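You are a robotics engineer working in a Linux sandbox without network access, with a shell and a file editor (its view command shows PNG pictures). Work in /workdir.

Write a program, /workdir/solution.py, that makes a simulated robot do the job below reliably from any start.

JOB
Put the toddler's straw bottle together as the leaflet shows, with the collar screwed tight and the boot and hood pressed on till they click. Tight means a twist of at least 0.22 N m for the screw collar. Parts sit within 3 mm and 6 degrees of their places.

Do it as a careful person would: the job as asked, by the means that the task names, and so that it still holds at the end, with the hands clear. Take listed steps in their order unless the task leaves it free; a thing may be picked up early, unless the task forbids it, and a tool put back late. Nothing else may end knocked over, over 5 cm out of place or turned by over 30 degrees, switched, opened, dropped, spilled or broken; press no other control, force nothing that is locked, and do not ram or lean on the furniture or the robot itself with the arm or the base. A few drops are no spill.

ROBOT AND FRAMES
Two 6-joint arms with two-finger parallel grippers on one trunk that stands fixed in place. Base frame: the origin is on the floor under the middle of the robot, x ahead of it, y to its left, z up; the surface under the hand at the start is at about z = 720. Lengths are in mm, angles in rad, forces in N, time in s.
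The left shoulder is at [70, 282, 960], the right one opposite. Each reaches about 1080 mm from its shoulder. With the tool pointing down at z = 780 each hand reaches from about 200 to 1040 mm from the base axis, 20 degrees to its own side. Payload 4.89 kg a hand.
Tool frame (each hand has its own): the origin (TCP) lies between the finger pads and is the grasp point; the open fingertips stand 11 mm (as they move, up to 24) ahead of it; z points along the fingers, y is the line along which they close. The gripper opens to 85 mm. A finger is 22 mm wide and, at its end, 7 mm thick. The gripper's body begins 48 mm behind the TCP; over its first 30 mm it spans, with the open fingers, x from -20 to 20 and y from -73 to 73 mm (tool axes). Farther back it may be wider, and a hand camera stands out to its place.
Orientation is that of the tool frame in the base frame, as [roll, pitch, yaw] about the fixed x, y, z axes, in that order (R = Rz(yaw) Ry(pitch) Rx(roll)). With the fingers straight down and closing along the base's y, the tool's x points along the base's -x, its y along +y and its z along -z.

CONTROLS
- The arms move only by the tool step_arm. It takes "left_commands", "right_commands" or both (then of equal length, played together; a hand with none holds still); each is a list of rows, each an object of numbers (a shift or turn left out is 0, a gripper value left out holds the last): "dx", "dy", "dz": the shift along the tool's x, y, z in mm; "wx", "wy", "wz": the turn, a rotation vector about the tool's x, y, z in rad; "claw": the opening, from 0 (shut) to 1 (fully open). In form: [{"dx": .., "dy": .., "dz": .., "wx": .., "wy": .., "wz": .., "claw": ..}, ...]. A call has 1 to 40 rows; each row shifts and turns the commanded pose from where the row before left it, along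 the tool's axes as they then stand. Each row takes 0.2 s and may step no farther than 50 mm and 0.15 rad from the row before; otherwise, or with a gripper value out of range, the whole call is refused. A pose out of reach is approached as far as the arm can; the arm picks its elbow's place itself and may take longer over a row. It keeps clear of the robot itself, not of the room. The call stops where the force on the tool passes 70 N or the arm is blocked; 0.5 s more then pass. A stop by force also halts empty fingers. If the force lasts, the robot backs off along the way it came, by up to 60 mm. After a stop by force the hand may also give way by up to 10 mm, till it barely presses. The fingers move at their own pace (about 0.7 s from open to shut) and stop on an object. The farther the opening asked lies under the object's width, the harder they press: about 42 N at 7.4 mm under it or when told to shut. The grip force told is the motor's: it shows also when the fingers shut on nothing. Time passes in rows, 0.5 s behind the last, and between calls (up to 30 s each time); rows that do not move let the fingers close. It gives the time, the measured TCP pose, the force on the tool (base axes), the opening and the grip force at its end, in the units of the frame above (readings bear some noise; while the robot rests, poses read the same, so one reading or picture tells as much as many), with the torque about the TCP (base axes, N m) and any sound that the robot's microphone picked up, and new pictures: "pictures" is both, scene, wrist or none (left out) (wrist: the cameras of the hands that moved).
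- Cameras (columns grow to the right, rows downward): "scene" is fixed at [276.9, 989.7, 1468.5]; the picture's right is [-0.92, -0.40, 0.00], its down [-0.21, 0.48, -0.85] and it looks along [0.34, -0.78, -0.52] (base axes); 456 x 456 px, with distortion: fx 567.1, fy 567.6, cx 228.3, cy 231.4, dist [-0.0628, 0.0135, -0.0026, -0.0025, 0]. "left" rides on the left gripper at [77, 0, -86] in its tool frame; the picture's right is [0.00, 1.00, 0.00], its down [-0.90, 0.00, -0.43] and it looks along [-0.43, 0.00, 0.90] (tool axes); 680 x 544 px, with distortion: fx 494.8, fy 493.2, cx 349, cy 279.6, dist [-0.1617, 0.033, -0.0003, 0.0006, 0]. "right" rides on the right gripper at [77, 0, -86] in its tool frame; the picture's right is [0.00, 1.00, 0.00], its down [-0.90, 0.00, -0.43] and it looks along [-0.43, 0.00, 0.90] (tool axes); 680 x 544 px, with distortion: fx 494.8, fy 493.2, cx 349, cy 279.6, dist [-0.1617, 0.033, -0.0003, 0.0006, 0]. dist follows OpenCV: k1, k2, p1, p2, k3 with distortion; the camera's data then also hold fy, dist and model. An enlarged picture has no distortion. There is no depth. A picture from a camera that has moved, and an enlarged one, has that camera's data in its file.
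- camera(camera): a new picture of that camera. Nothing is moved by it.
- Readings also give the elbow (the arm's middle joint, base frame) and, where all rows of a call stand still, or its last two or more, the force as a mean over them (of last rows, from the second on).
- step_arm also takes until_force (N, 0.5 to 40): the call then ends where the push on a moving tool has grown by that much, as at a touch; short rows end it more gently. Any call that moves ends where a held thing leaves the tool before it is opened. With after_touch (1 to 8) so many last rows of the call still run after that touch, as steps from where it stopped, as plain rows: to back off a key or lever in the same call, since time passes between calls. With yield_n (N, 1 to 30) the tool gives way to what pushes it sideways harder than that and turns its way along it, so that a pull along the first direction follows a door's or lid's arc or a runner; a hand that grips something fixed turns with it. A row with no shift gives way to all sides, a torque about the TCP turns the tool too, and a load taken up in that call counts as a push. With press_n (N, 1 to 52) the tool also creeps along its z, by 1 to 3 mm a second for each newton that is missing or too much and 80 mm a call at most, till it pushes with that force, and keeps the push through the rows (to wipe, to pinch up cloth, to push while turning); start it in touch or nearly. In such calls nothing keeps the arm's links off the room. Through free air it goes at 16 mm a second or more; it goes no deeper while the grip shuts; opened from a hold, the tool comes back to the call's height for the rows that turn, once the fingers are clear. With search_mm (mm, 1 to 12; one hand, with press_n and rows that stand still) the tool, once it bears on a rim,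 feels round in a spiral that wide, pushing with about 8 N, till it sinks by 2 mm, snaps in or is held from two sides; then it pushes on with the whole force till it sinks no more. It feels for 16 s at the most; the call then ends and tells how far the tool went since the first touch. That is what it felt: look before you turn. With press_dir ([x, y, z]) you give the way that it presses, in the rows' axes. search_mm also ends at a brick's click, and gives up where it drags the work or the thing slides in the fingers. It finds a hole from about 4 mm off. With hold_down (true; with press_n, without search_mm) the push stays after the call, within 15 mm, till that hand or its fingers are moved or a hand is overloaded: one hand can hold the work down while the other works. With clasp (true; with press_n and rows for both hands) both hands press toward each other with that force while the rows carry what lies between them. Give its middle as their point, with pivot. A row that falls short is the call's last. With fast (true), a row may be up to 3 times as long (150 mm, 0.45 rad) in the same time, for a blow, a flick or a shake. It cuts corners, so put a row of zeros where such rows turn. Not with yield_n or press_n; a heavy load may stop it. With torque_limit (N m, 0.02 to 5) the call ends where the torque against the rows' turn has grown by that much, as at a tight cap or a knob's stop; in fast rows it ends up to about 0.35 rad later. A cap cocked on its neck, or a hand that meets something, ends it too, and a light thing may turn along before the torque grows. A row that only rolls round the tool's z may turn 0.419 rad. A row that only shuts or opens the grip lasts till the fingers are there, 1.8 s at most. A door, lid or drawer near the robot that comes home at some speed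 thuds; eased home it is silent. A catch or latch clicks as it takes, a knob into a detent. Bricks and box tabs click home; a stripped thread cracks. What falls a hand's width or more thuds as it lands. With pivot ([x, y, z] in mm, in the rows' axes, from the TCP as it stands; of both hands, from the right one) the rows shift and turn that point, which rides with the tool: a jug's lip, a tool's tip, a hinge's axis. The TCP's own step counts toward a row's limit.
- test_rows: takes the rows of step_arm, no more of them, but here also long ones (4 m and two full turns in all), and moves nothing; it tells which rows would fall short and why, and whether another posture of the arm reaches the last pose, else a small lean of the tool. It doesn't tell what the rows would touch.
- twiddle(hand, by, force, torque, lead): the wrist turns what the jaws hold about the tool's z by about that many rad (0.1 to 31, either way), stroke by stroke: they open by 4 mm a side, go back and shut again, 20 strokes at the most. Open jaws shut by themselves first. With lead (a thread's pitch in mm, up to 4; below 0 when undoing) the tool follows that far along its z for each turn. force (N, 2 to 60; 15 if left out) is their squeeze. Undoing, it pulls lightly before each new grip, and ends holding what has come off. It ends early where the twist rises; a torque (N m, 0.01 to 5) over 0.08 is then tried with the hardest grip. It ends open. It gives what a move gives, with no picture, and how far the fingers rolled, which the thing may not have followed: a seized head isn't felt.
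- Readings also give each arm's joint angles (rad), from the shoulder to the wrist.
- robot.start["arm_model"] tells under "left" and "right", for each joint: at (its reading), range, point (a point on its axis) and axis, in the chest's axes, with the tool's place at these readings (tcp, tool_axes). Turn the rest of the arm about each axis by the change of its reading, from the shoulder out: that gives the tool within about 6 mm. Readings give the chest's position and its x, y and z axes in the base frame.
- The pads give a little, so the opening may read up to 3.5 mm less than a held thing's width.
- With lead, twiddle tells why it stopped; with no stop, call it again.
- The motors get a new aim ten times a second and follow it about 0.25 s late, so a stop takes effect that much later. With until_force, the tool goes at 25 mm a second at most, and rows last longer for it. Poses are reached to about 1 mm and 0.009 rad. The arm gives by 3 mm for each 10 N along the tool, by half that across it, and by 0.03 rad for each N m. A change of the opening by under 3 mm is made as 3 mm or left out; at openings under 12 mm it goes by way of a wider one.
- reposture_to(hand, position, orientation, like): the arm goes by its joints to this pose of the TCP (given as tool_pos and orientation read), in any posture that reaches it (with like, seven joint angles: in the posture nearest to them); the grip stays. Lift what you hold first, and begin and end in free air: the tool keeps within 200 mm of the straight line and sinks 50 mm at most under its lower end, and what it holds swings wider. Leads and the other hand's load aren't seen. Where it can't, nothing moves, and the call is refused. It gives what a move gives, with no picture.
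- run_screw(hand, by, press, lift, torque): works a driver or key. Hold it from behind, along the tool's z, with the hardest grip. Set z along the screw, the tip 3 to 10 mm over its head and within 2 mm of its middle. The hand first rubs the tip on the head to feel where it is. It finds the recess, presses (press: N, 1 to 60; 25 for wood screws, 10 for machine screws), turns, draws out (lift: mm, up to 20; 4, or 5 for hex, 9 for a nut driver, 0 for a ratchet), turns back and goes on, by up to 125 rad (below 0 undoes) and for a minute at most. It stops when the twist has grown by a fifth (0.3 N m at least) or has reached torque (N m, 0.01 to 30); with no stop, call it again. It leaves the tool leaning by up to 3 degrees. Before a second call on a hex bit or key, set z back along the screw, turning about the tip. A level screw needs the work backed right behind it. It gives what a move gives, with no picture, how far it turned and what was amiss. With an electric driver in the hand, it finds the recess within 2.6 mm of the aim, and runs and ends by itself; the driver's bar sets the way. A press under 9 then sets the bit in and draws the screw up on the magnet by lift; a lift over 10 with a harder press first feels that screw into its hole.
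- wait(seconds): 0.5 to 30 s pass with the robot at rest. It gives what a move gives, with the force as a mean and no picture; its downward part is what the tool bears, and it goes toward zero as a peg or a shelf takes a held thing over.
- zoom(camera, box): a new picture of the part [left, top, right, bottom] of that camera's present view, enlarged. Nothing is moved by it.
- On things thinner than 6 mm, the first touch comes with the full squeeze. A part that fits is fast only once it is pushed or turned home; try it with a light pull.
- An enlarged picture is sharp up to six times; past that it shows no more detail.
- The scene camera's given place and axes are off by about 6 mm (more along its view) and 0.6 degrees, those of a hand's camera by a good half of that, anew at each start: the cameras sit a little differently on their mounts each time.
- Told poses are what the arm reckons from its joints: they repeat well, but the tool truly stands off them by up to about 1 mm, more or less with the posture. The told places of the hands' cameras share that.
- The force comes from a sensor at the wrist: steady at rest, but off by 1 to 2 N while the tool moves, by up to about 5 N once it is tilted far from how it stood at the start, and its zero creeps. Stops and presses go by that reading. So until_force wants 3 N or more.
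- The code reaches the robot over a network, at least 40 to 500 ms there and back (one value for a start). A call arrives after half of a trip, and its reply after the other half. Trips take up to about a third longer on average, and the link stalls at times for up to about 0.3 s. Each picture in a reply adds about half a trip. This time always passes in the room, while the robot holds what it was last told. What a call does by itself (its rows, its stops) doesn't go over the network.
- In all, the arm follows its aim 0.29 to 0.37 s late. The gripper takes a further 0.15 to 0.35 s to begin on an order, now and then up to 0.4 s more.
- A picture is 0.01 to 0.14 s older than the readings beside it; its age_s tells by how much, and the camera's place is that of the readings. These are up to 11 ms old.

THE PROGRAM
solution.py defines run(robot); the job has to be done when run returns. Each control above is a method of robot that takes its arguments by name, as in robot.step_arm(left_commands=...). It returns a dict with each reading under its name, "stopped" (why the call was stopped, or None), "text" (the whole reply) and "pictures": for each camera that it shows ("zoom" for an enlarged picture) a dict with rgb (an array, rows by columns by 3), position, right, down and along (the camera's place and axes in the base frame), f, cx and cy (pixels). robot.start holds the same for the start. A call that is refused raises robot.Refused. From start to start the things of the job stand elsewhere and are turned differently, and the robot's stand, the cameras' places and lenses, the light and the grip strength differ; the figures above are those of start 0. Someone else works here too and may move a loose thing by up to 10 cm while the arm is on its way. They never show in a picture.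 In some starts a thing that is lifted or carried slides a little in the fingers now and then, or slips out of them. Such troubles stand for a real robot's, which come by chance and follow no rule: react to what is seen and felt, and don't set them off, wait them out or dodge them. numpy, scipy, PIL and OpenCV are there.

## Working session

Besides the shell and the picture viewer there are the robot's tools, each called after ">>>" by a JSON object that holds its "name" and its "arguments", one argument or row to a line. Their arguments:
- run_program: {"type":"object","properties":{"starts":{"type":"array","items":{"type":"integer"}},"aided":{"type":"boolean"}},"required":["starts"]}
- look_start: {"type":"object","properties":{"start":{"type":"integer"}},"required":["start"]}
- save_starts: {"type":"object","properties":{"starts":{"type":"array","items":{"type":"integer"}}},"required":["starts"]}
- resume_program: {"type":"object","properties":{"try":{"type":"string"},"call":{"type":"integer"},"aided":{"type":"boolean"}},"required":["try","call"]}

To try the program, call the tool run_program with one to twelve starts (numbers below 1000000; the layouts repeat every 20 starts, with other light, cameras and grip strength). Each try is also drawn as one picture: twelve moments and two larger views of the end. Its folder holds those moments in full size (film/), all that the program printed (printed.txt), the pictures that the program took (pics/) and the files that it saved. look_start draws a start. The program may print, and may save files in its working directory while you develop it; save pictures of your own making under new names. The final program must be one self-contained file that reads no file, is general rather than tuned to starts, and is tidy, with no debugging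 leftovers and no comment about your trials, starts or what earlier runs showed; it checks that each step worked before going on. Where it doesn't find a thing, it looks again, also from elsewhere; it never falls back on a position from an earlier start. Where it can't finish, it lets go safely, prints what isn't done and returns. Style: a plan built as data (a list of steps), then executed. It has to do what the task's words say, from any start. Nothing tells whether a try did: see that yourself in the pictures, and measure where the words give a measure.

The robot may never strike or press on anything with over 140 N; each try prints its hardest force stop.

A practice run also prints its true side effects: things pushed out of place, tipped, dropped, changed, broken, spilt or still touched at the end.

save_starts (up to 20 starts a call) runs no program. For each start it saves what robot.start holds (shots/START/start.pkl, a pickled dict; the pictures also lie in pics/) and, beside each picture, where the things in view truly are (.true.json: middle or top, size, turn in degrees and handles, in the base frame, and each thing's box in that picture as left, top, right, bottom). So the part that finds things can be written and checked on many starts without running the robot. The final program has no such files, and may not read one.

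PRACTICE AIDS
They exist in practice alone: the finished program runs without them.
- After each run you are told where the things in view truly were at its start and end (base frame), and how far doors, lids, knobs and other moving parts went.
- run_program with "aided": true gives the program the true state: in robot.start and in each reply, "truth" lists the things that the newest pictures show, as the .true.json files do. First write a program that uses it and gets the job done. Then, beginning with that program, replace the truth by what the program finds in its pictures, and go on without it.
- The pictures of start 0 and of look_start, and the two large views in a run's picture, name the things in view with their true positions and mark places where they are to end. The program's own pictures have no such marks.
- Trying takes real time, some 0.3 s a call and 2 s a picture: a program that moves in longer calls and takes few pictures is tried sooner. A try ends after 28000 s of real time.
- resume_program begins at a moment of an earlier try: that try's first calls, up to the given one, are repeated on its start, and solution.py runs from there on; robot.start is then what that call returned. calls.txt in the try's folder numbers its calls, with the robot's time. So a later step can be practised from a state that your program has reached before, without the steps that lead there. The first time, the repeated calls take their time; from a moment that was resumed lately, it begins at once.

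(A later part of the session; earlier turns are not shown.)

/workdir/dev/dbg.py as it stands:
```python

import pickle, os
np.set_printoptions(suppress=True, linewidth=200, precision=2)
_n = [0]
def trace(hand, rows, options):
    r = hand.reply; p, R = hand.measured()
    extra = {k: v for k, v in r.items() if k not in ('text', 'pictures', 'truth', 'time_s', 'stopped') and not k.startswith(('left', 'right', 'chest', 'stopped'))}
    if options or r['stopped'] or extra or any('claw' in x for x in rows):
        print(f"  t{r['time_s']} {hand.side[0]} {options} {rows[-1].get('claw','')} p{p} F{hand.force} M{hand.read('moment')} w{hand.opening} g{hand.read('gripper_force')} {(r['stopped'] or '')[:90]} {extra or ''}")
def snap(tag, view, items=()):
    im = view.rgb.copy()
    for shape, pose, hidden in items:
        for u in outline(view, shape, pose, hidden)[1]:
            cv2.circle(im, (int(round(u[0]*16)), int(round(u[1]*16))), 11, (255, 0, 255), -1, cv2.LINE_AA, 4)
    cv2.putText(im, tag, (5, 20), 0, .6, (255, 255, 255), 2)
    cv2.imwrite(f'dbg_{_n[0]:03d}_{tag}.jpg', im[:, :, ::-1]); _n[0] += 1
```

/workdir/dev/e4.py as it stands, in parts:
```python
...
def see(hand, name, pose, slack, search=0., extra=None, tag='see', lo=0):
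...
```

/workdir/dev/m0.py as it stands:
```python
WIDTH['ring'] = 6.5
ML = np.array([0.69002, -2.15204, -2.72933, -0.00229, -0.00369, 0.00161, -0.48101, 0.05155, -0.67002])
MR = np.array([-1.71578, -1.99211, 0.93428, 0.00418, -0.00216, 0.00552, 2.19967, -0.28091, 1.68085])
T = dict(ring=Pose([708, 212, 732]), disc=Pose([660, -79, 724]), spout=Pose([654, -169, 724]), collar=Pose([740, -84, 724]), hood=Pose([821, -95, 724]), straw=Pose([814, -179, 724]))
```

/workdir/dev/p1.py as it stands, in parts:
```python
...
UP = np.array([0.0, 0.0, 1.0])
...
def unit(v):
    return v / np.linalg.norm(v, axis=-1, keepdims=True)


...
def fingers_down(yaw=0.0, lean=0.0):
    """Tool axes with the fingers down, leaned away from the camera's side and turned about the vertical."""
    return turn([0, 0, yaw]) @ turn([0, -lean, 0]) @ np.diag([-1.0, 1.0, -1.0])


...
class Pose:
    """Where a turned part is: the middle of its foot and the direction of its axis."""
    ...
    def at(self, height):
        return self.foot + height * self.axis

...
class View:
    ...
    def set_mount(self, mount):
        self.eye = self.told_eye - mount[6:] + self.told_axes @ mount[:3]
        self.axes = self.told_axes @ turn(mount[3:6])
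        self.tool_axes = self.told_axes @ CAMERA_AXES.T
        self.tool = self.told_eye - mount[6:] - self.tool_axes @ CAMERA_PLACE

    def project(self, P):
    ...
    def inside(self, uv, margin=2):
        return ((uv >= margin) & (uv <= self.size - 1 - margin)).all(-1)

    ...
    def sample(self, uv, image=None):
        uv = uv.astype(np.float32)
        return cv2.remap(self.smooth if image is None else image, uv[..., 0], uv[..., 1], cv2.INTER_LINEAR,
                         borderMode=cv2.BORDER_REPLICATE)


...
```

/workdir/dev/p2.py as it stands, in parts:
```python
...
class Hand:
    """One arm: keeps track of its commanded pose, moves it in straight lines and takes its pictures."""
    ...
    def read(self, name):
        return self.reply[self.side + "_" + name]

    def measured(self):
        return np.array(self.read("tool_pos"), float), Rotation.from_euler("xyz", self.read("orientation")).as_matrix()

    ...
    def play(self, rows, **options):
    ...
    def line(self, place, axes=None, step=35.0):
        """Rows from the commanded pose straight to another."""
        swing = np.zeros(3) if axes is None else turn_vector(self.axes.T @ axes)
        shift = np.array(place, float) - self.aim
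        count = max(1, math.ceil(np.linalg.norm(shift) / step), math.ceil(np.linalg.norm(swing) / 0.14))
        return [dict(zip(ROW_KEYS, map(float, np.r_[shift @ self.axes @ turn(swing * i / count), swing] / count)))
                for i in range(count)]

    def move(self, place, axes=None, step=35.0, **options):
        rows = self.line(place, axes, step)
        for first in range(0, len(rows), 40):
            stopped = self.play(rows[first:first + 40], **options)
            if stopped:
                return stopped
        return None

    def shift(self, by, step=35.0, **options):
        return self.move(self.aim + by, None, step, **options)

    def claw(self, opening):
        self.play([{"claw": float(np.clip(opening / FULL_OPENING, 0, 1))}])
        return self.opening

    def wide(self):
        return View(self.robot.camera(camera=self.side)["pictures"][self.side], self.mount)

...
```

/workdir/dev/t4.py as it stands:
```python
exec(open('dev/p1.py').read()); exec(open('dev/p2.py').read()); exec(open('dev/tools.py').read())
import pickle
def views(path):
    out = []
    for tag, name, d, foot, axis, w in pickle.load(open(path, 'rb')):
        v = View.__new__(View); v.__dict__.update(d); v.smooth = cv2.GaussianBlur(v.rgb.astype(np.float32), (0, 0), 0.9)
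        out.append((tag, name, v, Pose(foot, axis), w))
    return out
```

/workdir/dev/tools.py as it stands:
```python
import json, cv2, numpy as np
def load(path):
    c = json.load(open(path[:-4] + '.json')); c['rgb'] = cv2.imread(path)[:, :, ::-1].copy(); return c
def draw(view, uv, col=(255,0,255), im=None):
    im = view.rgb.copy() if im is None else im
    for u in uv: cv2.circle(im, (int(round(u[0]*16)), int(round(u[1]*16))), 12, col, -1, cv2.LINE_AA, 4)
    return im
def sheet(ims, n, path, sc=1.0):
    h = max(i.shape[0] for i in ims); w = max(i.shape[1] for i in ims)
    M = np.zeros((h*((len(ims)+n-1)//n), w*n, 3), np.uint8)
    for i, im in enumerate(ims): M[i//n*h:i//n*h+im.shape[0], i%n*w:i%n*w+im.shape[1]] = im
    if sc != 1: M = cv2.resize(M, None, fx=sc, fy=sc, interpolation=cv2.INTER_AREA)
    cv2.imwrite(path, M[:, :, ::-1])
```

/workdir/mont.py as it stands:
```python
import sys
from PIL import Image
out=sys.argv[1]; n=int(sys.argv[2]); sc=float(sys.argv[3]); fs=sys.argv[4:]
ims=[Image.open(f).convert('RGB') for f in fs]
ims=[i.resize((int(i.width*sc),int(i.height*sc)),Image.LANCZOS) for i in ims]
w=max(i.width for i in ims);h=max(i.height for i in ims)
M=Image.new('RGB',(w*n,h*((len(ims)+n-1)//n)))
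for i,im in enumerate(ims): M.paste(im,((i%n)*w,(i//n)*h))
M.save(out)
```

>>> {"name": "resume_program", "arguments": {
  "try": "013_start0",
  "call": 237,
  "aided": true
}}

```text
start 0: the program ran to its end; ended at 484 s after 60 calls; force stops 0; side effects: sippy bottle is still touched; sippy seal is still touched; sippy collar is still touched; sippy handles is still touched; picture: runs/014_start0/film.png
truly, at the start (base frame, mm): bottle boot middle [654.0, 79.0, 733.0], turned 163.0 degrees; handle ring middle [830.0, 258.0, 760.0], turned -85.0 degrees; neck ring middle [708.0, 212.0, 734.0], turned 5.0 degrees; straw disc middle [660.0, -79.0, 736.0], turned -4.0 degrees; valve straw middle [814.0, -179.0, 795.0], turned -4.0 degrees; drinking spout middle [654.0, -169.0, 745.0], turned -4.0 degrees; toddler bottle middle [700.0, 307.0, 789.0], turned -85.0 degrees; screw collar middle [740.0, -84.0, 740.0], turned -4.0 degrees; spout hood middle [821.0, -95.0, 745.0], turned -4.0 degrees; lid parts tray middle [737.0, -129.0, 742.0], turned -94.0 degrees; straw bottle tray middle [764.0, 262.0, 756.0], turned -85.0 degrees
truly, at the end (base frame, mm): bottle boot middle [657.0, 78.0, 733.0], turned 165.0 degrees; handle ring middle [656.0, 77.0, 805.0], turned -126.0 degrees; neck ring middle [656.0, 79.0, 839.0], turned -51.0 degrees; drinking spout middle [656.0, 78.0, 880.0], turned -8.0 degrees; toddler bottle middle [656.0, 78.0, 791.0], turned -106.0 degrees; screw collar middle [656.0, 78.0, 857.0], turned 37.0 degrees; spout hood middle [821.0, -95.0, 745.0], turned -4.0 degrees; straw bottle tray middle [764.0, 262.0, 756.0], turned -85.0 degrees; lid parts tray middle [737.0, -129.0, 742.0], turned -94.0 degrees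; straw bottle leaflet middle [1010.0, 50.0, 853.0], turned -90.0 degrees
0], -109.0, 0), ('toddler b', [656.0, 78.0, 791.0], -105.0, 0), ('screw col', [656.0, 78.0, 860.0], -60.0, 0)]
  t448.2 r {} 0.7294117647058823 p[655.3  81.3 866.3] F[-0.1 -0.4  0.3] M[0.07, -0.01, 0.01] w62.4 g0.1  
  t455.2 r {} 0.5176470588235295 p[655.2  78.5 864.4] F[ 1.  -0.4  2.8] M[0.0, -0.05, 0.0] w51.5 g32.8  
  t456.7 r {'press_n': 5, 'torque_limit': 0.25}  p[655.2  78.7 864.1] F[ 0.  -0.3  3.7] M[0.09, -0.24, 0.05] w51.5 g32.4  
  t458.2 r {'press_n': 5, 'torque_limit': 0.25}  p[655.   79.2 863.7] F[ 0.6 -0.2  4.3] M[0.1, -0.16, 0.04] w51.5 g33.0  
  t459.6 r {'press_n': 5, 'torque_limit': 0.25}  p[655.2  79.5 863.4] F[-0.1  1.1  3.6] M[0.14, -0.18, 0.05] w51.5 g33.1  
  t461.1 r {'press_n': 5, 'torque_limit': 0.25}  p[654.9  79.7 863.3] F[0.3 1.4 3.3] M[0.18, -0.17, 0.05] w51.5 g33.0  
  t462.6 r {'press_n': 5, 'torque_limit': 0.25}  p[654.9  79.8 863. ] F[1.1 2.3 4. ] M[0.17, -0.31, 0.06] w51.5 g32.3  
  t464.0 r {'press_n': 5, 'torque_limit': 0.25}  p[655.   80.1 862.8] F[1.8 2.5 3.3] M[0.18, -0.3, 0.04] w51.5 g32.8  
stroke 3 total 9.6 [('bottle bo', [657.0, 78.0, 733.0], 165.0, 0), ('handle ri', [657.0, 78.0, 805.0], -109.0, 0), ('toddler b', [656.0, 78.0, 791.0], -105.0, 0), ('screw col', [656.0, 78.0, 858.0], 162.0, 0)]
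  t467.0 r {} 0.7294117647058823 p[655.4  80.6 862.8] F[-0.5 -0.8  0. ] M[0.12, -0.08, 0.0] w62.9 g0.0  
  t474.2 r {} 0.5176470588235295 p[655.1  78.5 861.1] F[ 0.2 -2.   5. ] M[0.15, 0.16, 0.01] w51.5 g32.7  
  t475.7 r {'press_n': 5, 'torque_limit': 0.25}  p[654.9  78.9 860.8] F[-0.3 -0.6  4.1] M[0.12, -0.06, 0.03] w51.5 g32.7  
  t477.1 r {'press_n': 5, 'torque_limit': 0.25}  p[655.1  79.5 860.6] F[-0.6 -0.2  4.5] M[0.15, -0.28, 0.05] w51.5 g32.4  
  t478.6 r {'press_n': 5, 'torque_limit': 0.25}  p[655.1  79.4 860.3] F[-1.2  1.3  3.9] M[0.16, -0.26, 0.06] w51.5 g32.7  
  t480.0 r {'press_n': 5, 'torque_limit': 0.25}  p[655.   79.8 859.8] F[0.1 2.3 4.2] M[0.16, -0.27, 0.05] w51.5 g32.6  
  t481.5 r {'press_n': 5, 'torque_limit': 0.25}  p[655.   80.  859.6] F[1.5 2.7 3.3] M[0.18, -0.29, 0.04] w51.5 g33.0  
  t483.0 r {'press_n': 5, 'torque_limit': 0.25}  p[655.1  80.  859.5] F[0.  0.3 1.4] M[0.13, -0.13, -0.02] w51.5 g32.7 stopped in row 2 (right hand): the torque grew by the amount asked; the commanded pose is  
stroke 4 total 12.0 [('bottle bo', [657.0, 78.0, 733.0], 165.0, 0), ('handle ri', [656.0, 77.0, 805.0], -126.0, 1), ('toddler b', [656.0, 78.0, 791.0], -106.0, 0), ('screw col', [656.0, 78.0, 857.0], 37.0, 0)]
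```

```bash
cd /workdir/runs/014_start0 && cat printed.txt | sed -e "s/{'press_n': 5, 'torque_limit': 0.25}//" | cut -c1-230; python3 /workdir/mont.py /tmp/m.png 3 0.7 dbg_* film/11*; tail -1 calls.txt
```

```text
  t376.9 l {} 0.7529411764705882 p[ 450.3  379.7 1001.3] F[-0.1 -0.4  0.6] M[0.05, -0.01, -0.02] w64.5 g0.0  
a [579.4  98.4 894.5] [0.368, 0.543, 0.0, 2.271, 3.765, 1.658, 0.066]
  t386.2 l {'until_force': 5}  p[579.   98.2 764.1] F[ 1.5 -1.9  0.1] M[0.12, 0.21, 0.14] w64.5 g0.0  
  t390.7 l {'until_force': 4}  p[647.   80.3 764. ] F[ 0.4 -2.5 -0.3] M[0.15, 0.08, 0.24] w64.5 g0.1  
  t393.4 l {} 0.5411764705882353 p[646.4  81.2 767.1] F[ 0.9 -1.6  1.4] M[0.02, 0.07, 0.17] w56.7 g39.5 stopped in row 1 (left hand): the held thing left the tool; the commanded pose is now the  {'heard': 'pop'}
held [('bottle bo', [655.0, 78.0, 734.0], 163.0, 2), ('handle ri', [655.0, 79.0, 805.0], -106.0, 0), ('toddler b', [655.0, 78.0, 792.0], -102.0, 0), ('screw col', [655.0, 79.0, 865.0], -7.0, 0)]
R joints [0.525, 0.784, 0.0, 1.168, 1.955, 1.569, 0.527]
  t395.5 r {} 0.7294117647058823 p[654.5  78.7 874.5] F[-0.2 -0.4  0.2] M[0.06, -0.02, 0.0] w62.9 g0.0  
  t400.3 r {} 0.5176470588235295 p[654.2  78.5 875.3] F[ 0.1 -0.5 -0.2] M[0.06, -0.04, -0.04] w51.2 g32.8  
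  t401.8 r   p[654.3  78.9 874.6] F[ 0.2 -0.3  6.9] M[-0.03, 0.09, 0.02] w51.2 g32.1  
  t403.2 r   p[654.6  79.1 874.4] F[-0.6 -1.3  5.5] M[0.07, 0.0, 0.03] w51.2 g32.8  
  t404.7 r   p[654.7  79.3 874.2] F[-0.5 -1.   5.9] M[0.03, -0.02, 0.05] w51.2 g32.2  
  t406.1 r   p[654.9  79.3 874.2] F[-0.7 -0.4  5.5] M[0.01, -0.02, 0.04] w51.2 g32.6  
  t407.6 r   p[654.9  79.5 874. ] F[ 0.1 -0.5  4.1] M[0.01, -0.02, 0.04] w51.2 g32.6  
  t409.1 r   p[655.1  78.8 873.9] F[1.3 0.3 4.1] M[0.03, -0.03, 0.04] w51.2 g32.3  
stroke 0 total 2.4 [('bottle bo', [655.0, 77.0, 734.0], 165.0, 2), ('handle ri', [656.0, 78.0, 805.0], -109.0, 0), ('toddler b', [655.0, 78.0, 792.0], -105.0, 0), ('screw col', [655.0, 78.0, 864.0], -145.0, 0)]
  t411.3 r {} 0.7294117647058823 p[654.8  78.8 871.8] F[ 0.  -0.3  0.2] M[0.05, -0.03, 0.01] w62.4 g0.0  
  t417.6 r {} 0.5176470588235295 p[654.6  78.5 872. ] F[ 0.7 -0.4 -0.1] M[0.05, 0.01, 0.0] w51.2 g32.3  
  t419.1 r   p[654.9  79.  871.3] F[-0.8 -0.7  7.8] M[0.03, 0.05, 0.04] w51.2 g32.5  
  t420.6 r   p[654.8  79.3 871.1] F[-0.8 -1.1  3.5] M[0.09, -0.07, 0.02] w51.2 g32.9  
  t422.0 r   p[654.9  79.2 870.9] F[-0.1 -0.3  3.8] M[0.05, -0.16, 0.03] w51.2 g32.7  
  t423.5 r   p[654.9  79.1 870.7] F[0.8 0.1 3.9] M[-0.23, -0.22, 0.05] w51.2 g32.9  
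  t425.8 r   p[655.4  79.7 869.9] F[1.  1.7 1.9] M[0.04, -0.44, 0.02] w51.2 g32.8  
  t427.2 r   p[655.5  79.7 869.6] F[2.3 1.6 2.8] M[0.13, -0.28, 0.05] w51.2 g32.5  
stroke 1 total 4.8 [('bottle bo', [656.0, 78.0, 733.0], 164.0, 0), ('handle ri', [657.0, 79.0, 805.0], -109.0, 0), ('toddler b', [656.0, 78.0, 791.0], -105.0, 0), ('screw col', [656.0, 79.0, 861.0], 77.0, 0)]
  t430.3 r {} 0.7294117647058823 p[656.   80.1 869.9] F[-0.2 -0.3 -0.1] M[0.06, -0.03, 0.01] w62.4 g0.0  
  t436.6 r {} 0.5176470588235295 p[654.9  78.7 867.7] F[ 1.2 -2.   0. ] M[-0.02, -0.09, 0.0] w51.2 g32.4  
  t438.1 r   p[654.8  78.8 867.2] F[-0.9 -2.2  6. ] M[0.0, -0.06, 0.04] w51.2 g32.1  
  t439.5 r   p[654.3  79.4 867.1] F[-0.1 -1.   4.1] M[0.02, -0.06, 0.02] w51.2 g32.3  
  t441.0 r   p[654.6  79.5 866.7] F[-0.7  0.3  6.3] M[0.12, -0.14, 0.03] w51.2 g33.1  
  t442.4 r   p[654.9  80.1 866.7] F[-0.5  1.3  3.5] M[0.05, -0.2, 0.03] w51.2 g32.6  
  t443.9 r   p[655.   80.3 866.5] F[0.9 2.6 3.6] M[0.1, -0.15, 0.05] w51.2 g32.7  
  t445.3 r   p[655.   80.5 866.3] F[2.8 2.5 2.2] M[0.22, -0.23, 0.03] w51.2 g33.0  
stroke 2 total 7.2 [('bottle bo', [656.0, 78.0, 733.0], 165.0, 0), ('handle ri', [657.0, 79.0, 805.0], -109.0, 0), ('toddler b', [656.0, 78.0, 791.0], -105.0, 0), ('screw col', [656.0, 78.0, 860.0], -60.0, 0)]
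  t448.2 r {} 0.7294117647058823 p[655.3  81.3 866.3] F[-0.1 -0.4  0.3] M[0.07, -0.01, 0.01] w62.4 g0.1  
  t455.2 r {} 0.5176470588235295 p[655.2  78.5 864.4] F[ 1.  -0.4  2.8] M[0.0, -0.05, 0.0] w51.5 g32.8  
  t456.7 r   p[655.2  78.7 864.1] F[ 0.  -0.3  3.7] M[0.09, -0.24, 0.05] w51.5 g32.4  
  t458.2 r   p[655.   79.2 863.7] F[ 0.6 -0.2  4.3] M[0.1, -0.16, 0.04] w51.5 g33.0  
  t459.6 r   p[655.2  79.5 863.4] F[-0.1  1.1  3.6] M[0.14, -0.18, 0.05] w51.5 g33.1  
  t461.1 r   p[654.9  79.7 863.3] F[0.3 1.4 3.3] M[0.18, -0.17, 0.05] w51.5 g33.0  
  t462.6 r   p[654.9  79.8 863. ] F[1.1 2.3 4. ] M[0.17, -0.31, 0.06] w51.5 g32.3  
  t464.0 r   p[655.   80.1 862.8] F[1.8 2.5 3.3] M[0.18, -0.3, 0.04] w51.5 g32.8  
stroke 3 total 9.6 [('bottle bo', [657.0, 78.0, 733.0], 165.0, 0), ('handle ri', [657.0, 78.0, 805.0], -109.0, 0), ('toddler b', [656.0, 78.0, 791.0], -105.0, 0), ('screw col', [656.0, 78.0, 858.0], 162.0, 0)]
  t467.0 r {} 0.7294117647058823 p[655.4  80.6 862.8] F[-0.5 -0.8  0. ] M[0.12, -0.08, 0.0] w62.9 g0.0  
  t474.2 r {} 0.5176470588235295 p[655.1  78.5 861.1] F[ 0.2 -2.   5. ] M[0.15, 0.16, 0.01] w51.5 g32.7  
  t475.7 r   p[654.9  78.9 860.8] F[-0.3 -0.6  4.1] M[0.12, -0.06, 0.03] w51.5 g32.7  
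  t477.1 r   p[655.1  79.5 860.6] F[-0.6 -0.2  4.5] M[0.15, -0.28, 0.05] w51.5 g32.4  
  t478.6 r   p[655.1  79.4 860.3] F[-1.2  1.3  3.9] M[0.16, -0.26, 0.06] w51.5 g32.7  
  t480.0 r   p[655.   79.8 859.8] F[0.1 2.3 4.2] M[0.16, -0.27, 0.05] w51.5 g32.6  
  t481.5 r   p[655.   80.  859.6] F[1.5 2.7 3.3] M[0.18, -0.29, 0.04] w51.5 g33.0  
  t483.0 r   p[655.1  80.  859.5] F[0.  0.3 1.4] M[0.13, -0.13, -0.02] w51.5 g32.7 stopped in row 2 (right hand): the torque grew by the amount asked; the commanded pose is  
stroke 4 total 12.0 [('bottle bo', [657.0, 78.0, 733.0], 165.0, 0), ('handle ri', [656.0, 77.0, 805.0], -126.0, 1), ('toddler b', [656.0, 78.0, 791.0], -106.0, 0), ('screw col', [656.0, 78.0, 857.0], 37.0, 0)]
297 483.3 s camera
```

View /tmp/m.png

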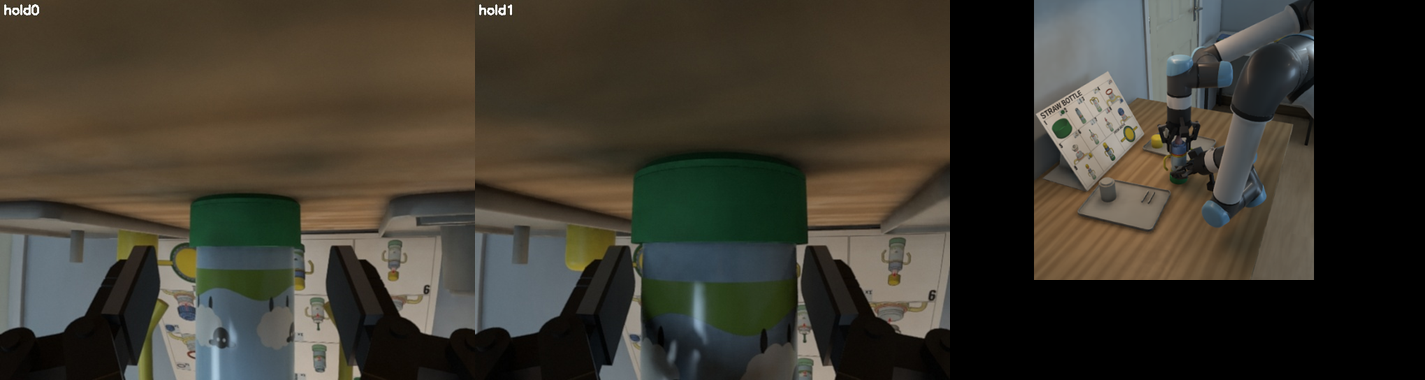

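```bash
cd /workdir && cat > dev/r12.py <<'EOF'
def tr(robot, hand, tag):
    r = robot.camera(camera='scene')
    print(tag, [(t['name'][:9], t['centre'], t['yaw']) for t in r['truth'] if t['name'] in ('bottle boot', 'toddler bottle', 'screw collar', 'handle ring')])
def yaw_of(hand):
    R = hand.measured()[1]; return math.atan2(-R[1, 0], -R[0, 0])
def run(robot):
    R = Hand(robot, 'right'); R.mount = MR
    collar = Pose([654.1, 79.4, 847.5]); total = 0
    for stroke in range(5):
        R.claw(64); R.move(collar.at(8 + 20.3 + 3), fingers_down(1.5))
        collar, v = see(R, 'collar', collar, [2, 2, 3, .01, .01], 2)
        R.move(collar.at(8 + 20.3)); R.claw(30)
        for k in range(3):
            y0 = yaw_of(R)
            s = R.play([{'wz': .125}] * 8, press_n=12, torque_limit=.08); total += y0 - yaw_of(R)
            if s: break
        tr(robot, R, f'stroke {stroke} total {total:.2f}')
        if s: break
    R.play([{'wz': 0}] * 6, press_n=28)
    for k in range(40):
        s = R.play([{'wz': .04}, {}, {}], press_n=28); print(round(yaw_of(R), 3))
        if k % 4 == 0: tr(robot, R, '')
        if abs(R.read('moment')[2]) > .45 or 'heard' in R.reply: break
    tr(robot, R, 'end')
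    R.claw(64); R.shift([0, 0, 3]); see(R, 'collar', Pose(collar.foot - [0, 0, 1]), [2, 2, 3, .01, .01], 2)
    R.shift([0, 0, 80])
EOF
cat dev/p1.py dev/p2.py dev/dbg.py dev/e4.py dev/m0.py dev/r12.py > solution.py
```

```text
(no output)
```

>>> {"name": "resume_program", "arguments": {
  "try": "013_start0",
  "call": 237,
  "aided": true
}}

```text
start 0: the program ran to its end; ended at 553 s after 100 calls; force stops 0; side effects: none; picture: runs/015_start0/film.png
truly, at the start (base frame, mm): bottle boot middle [654.0, 79.0, 733.0], turned 163.0 degrees; handle ring middle [830.0, 258.0, 760.0], turned -85.0 degrees; neck ring middle [708.0, 212.0, 734.0], turned 5.0 degrees; straw disc middle [660.0, -79.0, 736.0], turned -4.0 degrees; valve straw middle [814.0, -179.0, 795.0], turned -4.0 degrees; drinking spout middle [654.0, -169.0, 745.0], turned -4.0 degrees; toddler bottle middle [700.0, 307.0, 789.0], turned -85.0 degrees; screw collar middle [740.0, -84.0, 740.0], turned -4.0 degrees; spout hood middle [821.0, -95.0, 745.0], turned -4.0 degrees; lid parts tray middle [737.0, -129.0, 742.0], turned -94.0 degrees; straw bottle tray middle [764.0, 262.0, 756.0], turned -85.0 degrees
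truly, at the end (base frame, mm): bottle boot middle [658.0, 81.0, 733.0], turned 140.0 degrees; handle ring middle [659.0, 81.0, 803.0], turned 163.0 degrees; neck ring middle [658.0, 82.0, 837.0], turned -103.0 degrees; drinking spout middle [658.0, 81.0, 879.0], turned -97.0 degrees; toddler bottle middle [658.0, 81.0, 790.0], turned 175.0 degrees; screw collar middle [658.0, 81.0, 855.0], turned -98.0 degrees; spout hood middle [821.0, -95.0, 745.0], turned -4.0 degrees; straw bottle tray middle [764.0, 262.0, 756.0], turned -85.0 degrees; lid parts tray middle [737.0, -129.0, 742.0], turned -94.0 degrees; straw bottle leaflet middle [1010.0, 50.0, 853.0], turned -90.0 degrees
F[-0.1 -0.1 27.9] M[-0.3, -0.01, 0.07] w51.5 g42.2  
-0.166
  t523.4 r {'press_n': 28}  p[658.2  81.1 864.4] F[ 0.2 -0.4 27.8] M[-0.3, 0.04, 0.07] w51.5 g41.3  
-0.199
  t525.0 r {'press_n': 28}  p[658.   81.3 864.1] F[-1.3 -0.5 26.4] M[-0.21, -0.09, 0.07] w51.5 g42.0  
-0.243
  t526.7 r {'press_n': 28}  p[658.   81.3 864. ] F[-0.7 -0.8 27.5] M[-0.25, -0.08, 0.05] w51.5 g41.4  
-0.286
 [('bottle bo', [658.0, 81.0, 733.0], 144.0), ('handle ri', [658.0, 82.0, 803.0], -174.0), ('toddler b', [658.0, 81.0, 790.0], -162.0), ('screw col', [658.0, 81.0, 855.0], -73.0)]
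  t528.9 r {'press_n': 28}  p[658.   81.3 864. ] F[-0.6 -0.3 27.4] M[-0.31, -0.07, 0.08] w51.5 g42.3  
-0.322
  t530.5 r {'press_n': 28}  p[658.1  81.4 864. ] F[-0.6 -0.4 27.8] M[-0.31, -0.03, 0.07] w51.5 g41.7  
-0.363
  t532.2 r {'press_n': 28}  p[658.   81.4 864. ] F[-0.3 -0.6 27.6] M[-0.27, -0.04, 0.08] w51.5 g42.1  
-0.402
  t533.8 r {'press_n': 28}  p[658.1  81.4 864. ] F[ 0.2 -0.3 27.2] M[-0.3, 0.03, 0.09] w51.5 g41.7  
-0.444
 [('bottle bo', [658.0, 81.0, 733.0], 143.0), ('handle ri', [659.0, 82.0, 803.0], 178.0), ('toddler b', [658.0, 81.0, 790.0], -170.0), ('screw col', [658.0, 81.0, 855.0], -82.0)]
  t536.0 r {'press_n': 28}  p[658.1  81.4 864. ] F[-0.2 -0.2 27.6] M[-0.3, -0.02, 0.09] w51.5 g41.8  
-0.485
  t537.7 r {'press_n': 28}  p[658.1  81.4 864. ] F[-0.3 -0.3 27.7] M[-0.29, -0.04, 0.08] w51.5 g41.5  
-0.522
  t539.4 r {'press_n': 28}  p[658.1  81.4 864. ] F[-0.4 -0.2 27.5] M[-0.31, -0.04, 0.09] w51.5 g41.7  
-0.566
  t541.0 r {'press_n': 28}  p[658.1  81.4 864. ] F[-0.3 -0.5 27.7] M[-0.26, -0.04, 0.08] w51.5 g41.9  
-0.603
 [('bottle bo', [658.0, 81.0, 733.0], 141.0), ('handle ri', [659.0, 81.0, 803.0], 170.0), ('toddler b', [658.0, 81.0, 790.0], -178.0), ('screw col', [658.0, 81.0, 855.0], -91.0)]
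  t543.2 r {'press_n': 28}  p[658.1  81.4 864. ] F[ 0.2 -0.5 27.6] M[-0.28, 0.04, 0.08] w51.5 g42.0  
-0.641
  t544.9 r {'press_n': 28}  p[658.1  81.4 864. ] F[-0.4 -0.2 27.6] M[-0.31, -0.07, 0.09] w51.5 g41.9  
-0.685
  t546.6 r {'press_n': 28}  p[658.1  81.4 864. ] F[-0.3 -0.3 27.9] M[-0.29, -0.06, 0.09] w51.5 g41.9  
-0.725
end [('bottle bo', [658.0, 81.0, 733.0], 140.0), ('handle ri', [659.0, 81.0, 803.0], 163.0), ('toddler b', [658.0, 81.0, 790.0], 175.0), ('screw col', [658.0, 81.0, 855.0], -98.0)]
  t549.6 r {} 0.7529411764705882 p[658.1  81.3 864.1] F[-0.5 -0.1  0.5] M[0.01, -0.09, 0.02] w64.5 g0.0  
see collar [657.37  81.41 839.72] d [0.57 0.88 0.58] axis [ 0.49 -0.24] sup 0.78
```

```bash
cd /workdir/runs/015_start0 && cat printed.txt | grep -v '0.75294' | sed -e "s/{'press_n': 12, 'torque_limit': 0.08}//" -e "s/{'press_n': 28}//" | cut -c1-210 | head -50; tail -1 calls.txt
```

```text
see collar [654.55  79.22 847.61] d [ 0.45 -0.18  0.11] axis [-2.2   3.94] sup 0.83
  t383.4 r {} 0.35294117647058826 p[654.4  79.2 876.2] F[-0.4 -0.3  0.5] M[0.04, -0.08, 0.0] w52.0 g41.6  
  t387.6 r   p[654.5  79.7 875.5] F[-2.2 -2.  11.6] M[0.04, 0.06, 0.04] w52.0 g42.3  
  t390.3 r   p[654.5  80.1 875. ] F[-1.7 -1.9 12. ] M[0.04, 0.1, 0.04] w52.0 g42.1  
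  t392.9 r   p[655.   80.1 874.2] F[-1.8 -1.5 11.8] M[-0.01, 0.06, 0.05] w52.0 g41.4  
stroke 0 total 3.00 [('bottle bo', [655.0, 80.0, 733.0], 162.0), ('handle ri', [655.0, 80.0, 803.0], -107.0), ('toddler b', [655.0, 80.0, 790.0], -103.0), ('screw col', [655.0, 80.0, 861.0], -178.0)]
see collar [655.05  79.65 845.75] d [ 0.5   0.43 -1.86] axis [-2.1   4.05] sup 0.81
  t404.8 r {} 0.35294117647058826 p[654.5  79.7 873.8] F[ 0.3 -0.3  0.1] M[0.06, 0.01, 0.0] w51.5 g41.6  
  t409.1 r   p[654.7  80.  873. ] F[-2.6 -1.7 11.3] M[-0.03, 0.08, 0.04] w51.5 g41.9  
  t411.8 r   p[656.   80.1 872.3] F[-0.5  1.3 10.6] M[0.06, -0.09, 0.03] w51.5 g41.8  
  t415.3 r   p[656.2  80.3 871.9] F[ 0.2 -0.3 13. ] M[-0.02, 0.18, 0.05] w51.5 g41.9  
stroke 1 total 6.00 [('bottle bo', [657.0, 80.0, 733.0], 155.0), ('handle ri', [657.0, 80.0, 803.0], -113.0), ('toddler b', [656.0, 80.0, 790.0], -110.0), ('screw col', [656.0, 80.0, 859.0], 10.0)]
see collar [656.48  80.05 843.81] d [ 1.44  0.41 -1.94] axis [-2.18  3.16] sup 0.82
  t427.1 r {} 0.35294117647058826 p[656.2  80.3 872.4] F[-0.3 -0.5 -0.1] M[0.07, -0.06, -0.01] w51.2 g42.0  
  t430.2 r   p[656.6  80.3 872. ] F[-1.4 -2.  11.5] M[0.04, 0.12, 0.05] w51.2 g41.7  
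  t432.8 r   p[656.4  80.1 871.1] F[-0.1 -0.8 11.2] M[0.0, 0.09, 0.03] w51.2 g42.2  
  t435.4 r   p[656.6  80.3 870.7] F[-1.6 -1.3 11. ] M[-0.03, 0.04, 0.04] w51.2 g41.6  
stroke 2 total 8.99 [('bottle bo', [657.0, 80.0, 733.0], 154.0), ('handle ri', [657.0, 80.0, 803.0], -114.0), ('toddler b', [657.0, 80.0, 790.0], -111.0), ('screw col', [657.0, 80.0, 858.0], -162.0)]
see collar [656.41  80.41 841.98] d [-0.07  0.35 -1.83] axis [-2.4  3.1] sup 0.8
  t447.2 r {} 0.35294117647058826 p[656.5  80.1 870.7] F[ 0.1 -0.3  0.4] M[0.04, -0.01, 0.0] w52.0 g41.7  
  t451.1 r   p[656.5  80.3 870. ] F[-3.1 -2.7 13.6] M[0.0, 0.13, 0.03] w52.0 g41.5  
  t454.5 r   p[656.4  80.7 869.2] F[-0.6 -1.  11.4] M[-0.01, 0.07, 0.05] w52.0 g42.1  
  t457.2 r   p[656.5  80.9 868.6] F[ 0.3 -0.1 11. ] M[-0.07, 0.11, 0.05] w52.0 g41.8  
stroke 3 total 11.99 [('bottle bo', [657.0, 80.0, 733.0], 152.0), ('handle ri', [657.0, 81.0, 803.0], -116.0), ('toddler b', [657.0, 80.0, 790.0], -113.0), ('screw col', [657.0, 80.0, 856.0], 27.0)]
see collar [656.79  80.53 840.15] d [ 0.38  0.12 -1.83] axis [-3.26  2.92] sup 0.8
  t469.1 r {} 0.35294117647058826 p[656.3  80.5 868. ] F[-0.1 -0.3  0.1] M[0.04, -0.05, -0.02] w51.5 g41.7  
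  t472.1 r   p[656.7  80.4 867.6] F[0.3 0.3 0.8] M[0.01, -0.1, -0.03] w51.5 g41.6 stopped in row 6 (right hand): the torque grew by the amount asked; the commanded pose is  
stroke 4 total 12.62 [('bottle bo', [657.0, 80.0, 733.0], 153.0), ('handle ri', [657.0, 81.0, 803.0], -116.0), ('toddler b', [657.0, 80.0, 790.0], -112.0), ('screw col', [657.0, 80.0, 855.0], -9.0)]
  t474.9 r   p[657.   81.  866.5] F[-2.9 -2.8 26.2] M[-0.01, 0.04, -0.05] w51.5 g41.8  
  t476.5 r   p[657.3  81.  864.9] F[-3.2 -2.3 26.5] M[-0.03, -0.04, 0.06] w51.5 g41.9  
0.837
 [('bottle bo', [657.0, 81.0, 733.0], 153.0), ('handle ri', [658.0, 81.0, 803.0], -115.0), ('toddler b', [657.0, 81.0, 790.0], -112.0), ('screw col', [657.0, 81.0, 855.0], -9.0)]
  t478.7 r   p[657.4  81.1 864.9] F[-2.9 -2.9 28.3] M[0.02, 0.05, 0.05] w51.5 g42.1  
0.794
  t480.3 r   p[657.5  81.3 864.8] F[-3.5 -2.8 28.3] M[-0.02, -0.05, 0.05] w51.5 g42.1  
0.758
  t482.0 r   p[657.7  81.4 864.8] F[-2.5 -2.1 26.6] M[-0.01, 0.06, 0.05] w51.5 g42.0  
0.714
  t483.7 r   p[657.6  81.4 864.8] F[-0.5 -1.  27.9] M[-0.04, 0.04, 0.07] w51.5 g41.8  
0.676
 [('bottle bo', [658.0, 81.0, 733.0], 152.0), ('handle ri', [658.0, 81.0, 803.0], -119.0), ('toddler b', [658.0, 81.0, 790.0], -116.0), ('screw col', [658.0, 81.0, 855.0], -18.0)]
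  t485.9 r   p[657.6  81.4 864.8] F[-0.5 -1.2 28. ] M[-0.03, 0.05, 0.06] w51.5 g41.5  
0.638
  t487.6 r   p[657.7  81.2 864.8] F[-1.   0.6 27.9] M[-0.01, 0.03, 0.06] w51.5 g41.9  
0.594
  t489.3 r   p[657.8  81.2 864.8] F[-1.1  0.3 27.3] M[0.03, 0.05, 0.06] w51.5 g41.9  
0.558
  t490.9 r   p[657.7  81.3 864.7] F[-0.3 -1.  27.3] M[-0.02, 0.07, 0.07] w51.5 g41.8  
0.515
 [('bottle bo', [658.0, 81.0, 733.0], 151.0), ('handle ri', [658.0, 81.0, 803.0], -126.0), ('toddler b', [658.0, 81.0, 790.0], -122.0), ('screw col', [658.0, 81.0, 855.0], -28.0)]
337 553.2 s step_arm
```

```bash
cd /workdir && cat > dev/t8.py <<'EOF'
exec(open('dev/t4.py').read())
np.set_printoptions(suppress=True, precision=1, linewidth=200)
s = pickle.load(open('shots/0/start.pkl', 'rb')); m = s['arm_model']['left']
tcp = np.array(m['tcp']); 
for j in m['joints'] if 'joints' in m else []: print(j['at'], j['range'], np.array(j['point']) - tcp, j['axis'])
print({k: v for k, v in m.items() if k != 'joints'})
D = views('runs/012_start0/data.pkl'); _, M = pickle.load(open('dev/bundle.pkl', 'rb'))
side, n, v, pose, w = [d for d in D if d[1] == 'bottle'][4]; v.set_mount(M['left'])
yaw = math.radians(-85); d = np.array([math.cos(yaw), math.sin(yaw), 0]); o = np.array([830.03, 257.86, 786.0])
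r, z = np.meshgrid(np.arange(0, 70, .15), np.arange(15, -70, -.15))
im = v.sample(v.project(o + r[..., None] * d + z[..., None] * UP)).astype(np.uint8).copy()
for k in range(0, 70, 10): cv2.line(im, (int(k / .15), 0), (int(k / .15), 600), (255, 0, 255)); cv2.line(im, (0, int((15 + k) / .15)), (500, int((15 + k) / .15)), (255, 0, 255))
ims = [im]
T = np.zeros((400, 720, 3)); W = np.zeros((400, 720)) + 1e-6
a, z = np.meshgrid(np.radians(np.arange(0, 360, .5)), np.arange(100, 0, -.25))
DD = views('runs/013_start0/data.pkl')
for side, n, v, pose, w in [d for d in D if d[1] == 'bottle'][1:]:
    v.set_mount(M['left']); N = np.stack([np.cos(a + yaw), np.sin(a + yaw), 0 * a], -1); P = [700.11, 306.54, 724] + 27 * N + z[..., None] * UP
    uv = v.project(P); wt = (unit(v.eye - P) * N).sum(-1).clip(0) ** 6 * v.inside(uv); T += v.sample(uv) * wt[..., None]; W += wt
ims.append((T / W[..., None]).astype(np.uint8))
sheet(ims, 2, '/tmp/m.png')
EOF
python3 dev/t8.py
```

```text
{'at': [-0.07226, 0.22951, 0.0, 1.52664, 1.75598, 1.56992, -0.07208], 'range': [[-2.96706, 2.96706], [-1.65806, 1.95477], [0.0, 0.0], [0.03491, 2.86234], [-1.15192, 4.76475], [-2.96706, 2.96706], [-3.05433, 3.05433]], 'point': [[60.0, 420.0, 0.0], [70.0, 282.4, 0.0], [70.0, 282.4, 0.0], [156.9, 420.0, 413.9], [541.2, 447.8, 341.7], [550.4, 321.1, 341.7], [650.1, 328.2, 241.7]], 'axis': [[0.0, 0.0, -1.0], [-0.0721, 0.9974, 0.0], [0.0, 0.0, 0.0], [-0.0721, 0.9974, 0.0], [0.0721, -0.9974, 0.0], [0.9974, 0.0721, -0.0001], [0.0, 0.0009, 1.0]], 'slides': [False, False, False, False, False, False, False], 'tcp': [650.1, 328.1, 99.6], 'tool_axes': [[-1.0, -0.0002, 0.0], [-0.0002, 1.0, -0.0009], [0.0, -0.0009, -1.0]]}
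```

View /tmp/m.png

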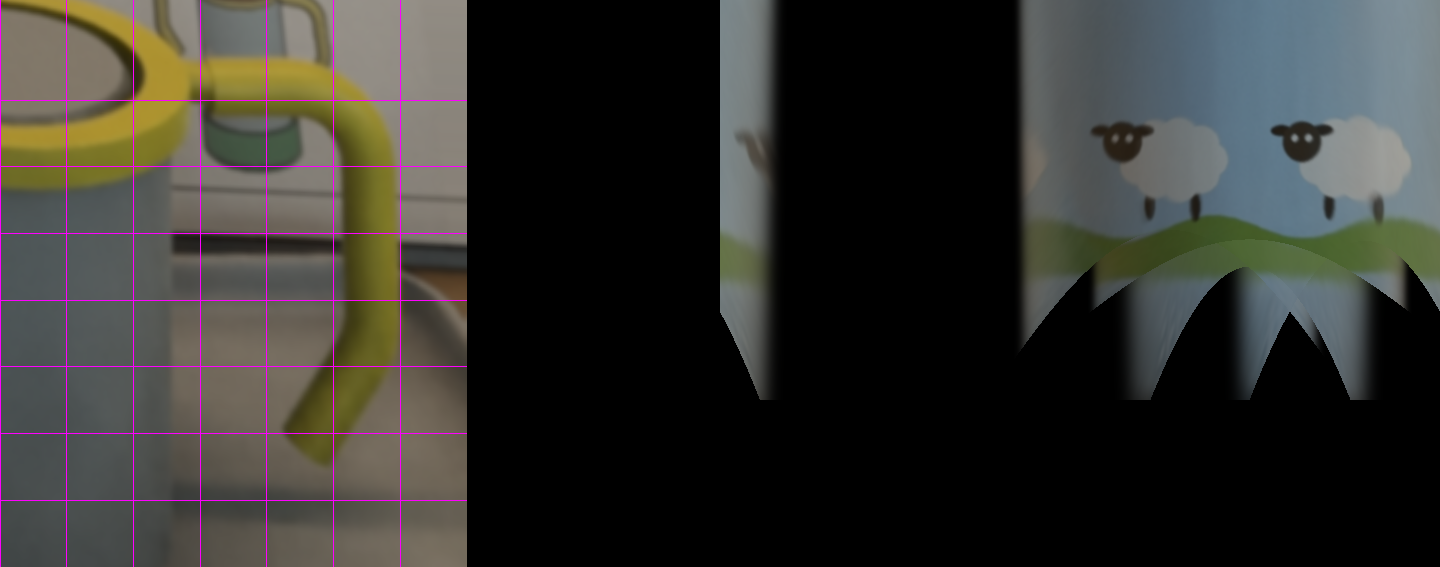

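```bash
cd /workdir && cat > dev/r13.py <<'EOF'
def tr(robot, hand, tag):
    r = robot.camera(camera='scene')
    print(tag, [(t['name'][:9], t['centre'], t['yaw']) for t in r['truth'] if t['name'] in ('bottle boot', 'toddler bottle', 'screw collar', 'handle ring')])
def yaw_of(hand):
    R = hand.measured()[1]; return math.atan2(-R[1, 0], -R[0, 0])
def run(robot):
    L = Hand(robot, 'left'); R = Hand(robot, 'right'); L.mount = ML; R.mount = MR
    R.claw(64); R.shift([0, 0, 40])
    bottle = Pose([654.6, 78.3, 725])
    axes = fingers_down(math.radians(-15), math.radians(63)); ahead = unit(axes[:, 2] * [1, 1, 0])
    at = bottle.at(77) - 8 * axes[:, 2]
    L.claw(63)
    L.move(at - 70 * ahead + [0, 0, 100], axes); print('a', L.measured()[0], L.read('joint angles'))
    L.move(at - 70 * ahead, step=20, until_force=5)
    b, v = see(L, 'boot', Pose(bottle.at(-5)), [3, 3, .5, .002, .002], 3)
    b, v = see(L, 'bottle', bottle, [3, 3, .5, .002, .002], 3)
    L.move(b.at(77) - 8 * axes[:, 2], step=10, until_force=4); snap('hold1', L.wide())
    L.claw(40); tr(robot, R, 'held')
    collar = Pose([654.1, 79.4, 847.5]); total = 0
    for stroke in range(6):
        R.claw(62); R.move(collar.at(8 + 20.3 + 3), fingers_down(1.5))
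        collar, v = see(R, 'collar', collar, [2, 2, 3, .01, .01], 2)
        R.move(collar.at(8 + 20.3)); R.claw(30)
        y0 = yaw_of(R)
        s = R.play([{'wz': .125}] * 24, press_n=5, torque_limit=.1); total += (y0 - yaw_of(R)) % (2 * math.pi)
        tr(robot, R, f'stroke {stroke} total {total:.2f}')
        if s: break
    for k in range(30):
        s = R.play([{'wz': .03}, {}, {}]); print(round(yaw_of(R), 3), R.read('moment'), R.force, R.reply['left_moment'], s, R.reply.get('heard'))
        if k % 4 == 0: tr(robot, R, '')
        if abs(R.read('moment')[2]) > .7 or 'heard' in R.reply: break
    tr(robot, R, 'end')
EOF
cat dev/p1.py dev/p2.py dev/dbg.py dev/e4.py dev/m0.py dev/r13.py > solution.py
```

```text
(no output)
```

>>> {"name": "resume_program", "arguments": {
  "try": "013_start0",
  "call": 237,
  "aided": true
}}

```text
start 0: the program ran to its end; ended at 506 s after 67 calls; force stops 0; side effects: sippy bottle is still touched; sippy collar is still touched; picture: runs/016_start0/film.png
truly, at the start (base frame, mm): bottle boot middle [654.0, 79.0, 733.0], turned 163.0 degrees; handle ring middle [830.0, 258.0, 760.0], turned -85.0 degrees; neck ring middle [708.0, 212.0, 734.0], turned 5.0 degrees; straw disc middle [660.0, -79.0, 736.0], turned -4.0 degrees; valve straw middle [814.0, -179.0, 795.0], turned -4.0 degrees; drinking spout middle [654.0, -169.0, 745.0], turned -4.0 degrees; toddler bottle middle [700.0, 307.0, 789.0], turned -85.0 degrees; screw collar middle [740.0, -84.0, 740.0], turned -4.0 degrees; spout hood middle [821.0, -95.0, 745.0], turned -4.0 degrees; lid parts tray middle [737.0, -129.0, 742.0], turned -94.0 degrees; straw bottle tray middle [764.0, 262.0, 756.0], turned -85.0 degrees
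truly, at the end (base frame, mm): bottle boot middle [655.0, 79.0, 733.0], turned 163.0 degrees; handle ring middle [655.0, 79.0, 803.0], turned -105.0 degrees; neck ring middle [655.0, 78.0, 837.0], turned -11.0 degrees; drinking spout middle [654.0, 79.0, 879.0], turned -16.0 degrees; toddler bottle middle [655.0, 79.0, 790.0], turned -102.0 degrees; screw collar middle [655.0, 79.0, 855.0], turned -20.0 degrees; spout hood middle [821.0, -95.0, 745.0], turned -4.0 degrees; straw bottle tray middle [764.0, 262.0, 756.0], turned -85.0 degrees; lid parts tray middle [737.0, -129.0, 742.0], turned -94.0 degrees; straw bottle leaflet middle [1010.0, 50.0, 853.0], turned -90.0 degrees
lar [654.81  79.56 839.94] d [ 0.16 -0.03 -2.  ] axis [-1.63  2.75] sup 0.78
  t477.9 r {} 0.35294117647058826 p[654.5  79.7 868.2] F[-0.5  0.  -0.2] M[0.11, -0.1, -0.01] w51.5 g41.5  
  t479.9 r {'press_n': 5, 'torque_limit': 0.1}  p[654.6  79.7 867.8] F[-0.4 -0.5  1.4] M[0.15, 0.14, -0.13] w51.5 g41.4 stopped in row 6 (right hand): the torque grew by the amount asked; the commanded pose is  
stroke 4 total 12.44 [('bottle bo', [655.0, 79.0, 733.0], 164.0), ('handle ri', [655.0, 80.0, 803.0], -104.0), ('toddler b', [655.0, 79.0, 790.0], -100.0), ('screw col', [655.0, 79.0, 855.0], 1.0)]
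1.037 [0.0, 0.01, 0.18] [ 0.1 -0.3  0.6] [0.09, 0.05, 0.06] None None
 [('bottle bo', [655.0, 79.0, 733.0], 164.0), ('handle ri', [655.0, 80.0, 803.0], -105.0), ('toddler b', [655.0, 79.0, 790.0], -101.0), ('screw col', [655.0, 79.0, 855.0], 0.0)]
1.004 [0.06, -0.04, 0.15] [-0.4 -0.9  0. ] [0.06, 0.06, 0.07] None None
0.978 [0.05, -0.05, 0.2] [-0.1 -0.4 -0.1] [0.12, 0.11, 0.07] None None
0.948 [0.05, -0.04, 0.21] [-0.2 -0.4 -0.1] [0.04, 0.07, 0.0] None None
0.918 [-0.01, 0.03, 0.23] [ 0.1 -0.2 -0.1] [0.08, 0.04, 0.0] None None
 [('bottle bo', [655.0, 79.0, 733.0], 164.0), ('handle ri', [655.0, 79.0, 803.0], -105.0), ('toddler b', [655.0, 79.0, 790.0], -101.0), ('screw col', [655.0, 79.0, 855.0], -7.0)]
0.889 [0.04, 0.07, 0.29] [ 0.1 -0.5 -0.2] [0.04, -0.08, -0.08] None None
0.861 [0.09, 0.0, 0.32] [ 0.  -0.5 -0.2] [0.05, 0.05, -0.1] None None
0.831 [0.07, -0.09, 0.45] [-0.2 -0.7 -0.3] [0.11, 0.14, -0.21] None None
0.806 [0.0, -0.25, 0.47] [-0.6 -0.3  0. ] [0.14, 0.25, -0.27] None None
 [('bottle bo', [655.0, 79.0, 733.0], 163.0), ('handle ri', [655.0, 79.0, 803.0], -105.0), ('toddler b', [655.0, 79.0, 790.0], -101.0), ('screw col', [655.0, 79.0, 855.0], -13.0)]
0.777 [0.07, -0.04, 0.49] [ 0.  -0.5  0. ] [0.03, 0.03, -0.35] None None
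0.745 [0.07, -0.07, 0.5] [-0.1 -0.6  0.1] [0.06, 0.07, -0.33] None None
0.718 [0.05, -0.02, 0.64] [ 0.4 -0.5  0.3] [0.1, 0.02, -0.34] None None
0.692 [0.07, 0.01, 0.65] [ 0.2 -0.4  0. ] [0.11, 0.08, -0.36] None None
 [('bottle bo', [655.0, 79.0, 733.0], 163.0), ('handle ri', [655.0, 79.0, 803.0], -105.0), ('toddler b', [655.0, 79.0, 790.0], -102.0), ('screw col', [655.0, 79.0, 855.0], -18.0)]
0.664 [0.07, -0.06, 0.75] [-0.4 -0.8 -0.5] [0.11, 0.06, -0.44] None None
end [('bottle bo', [655.0, 79.0, 733.0], 163.0), ('handle ri', [655.0, 79.0, 803.0], -105.0), ('toddler b', [655.0, 79.0, 790.0], -102.0), ('screw col', [655.0, 79.0, 855.0], -20.0)]
```

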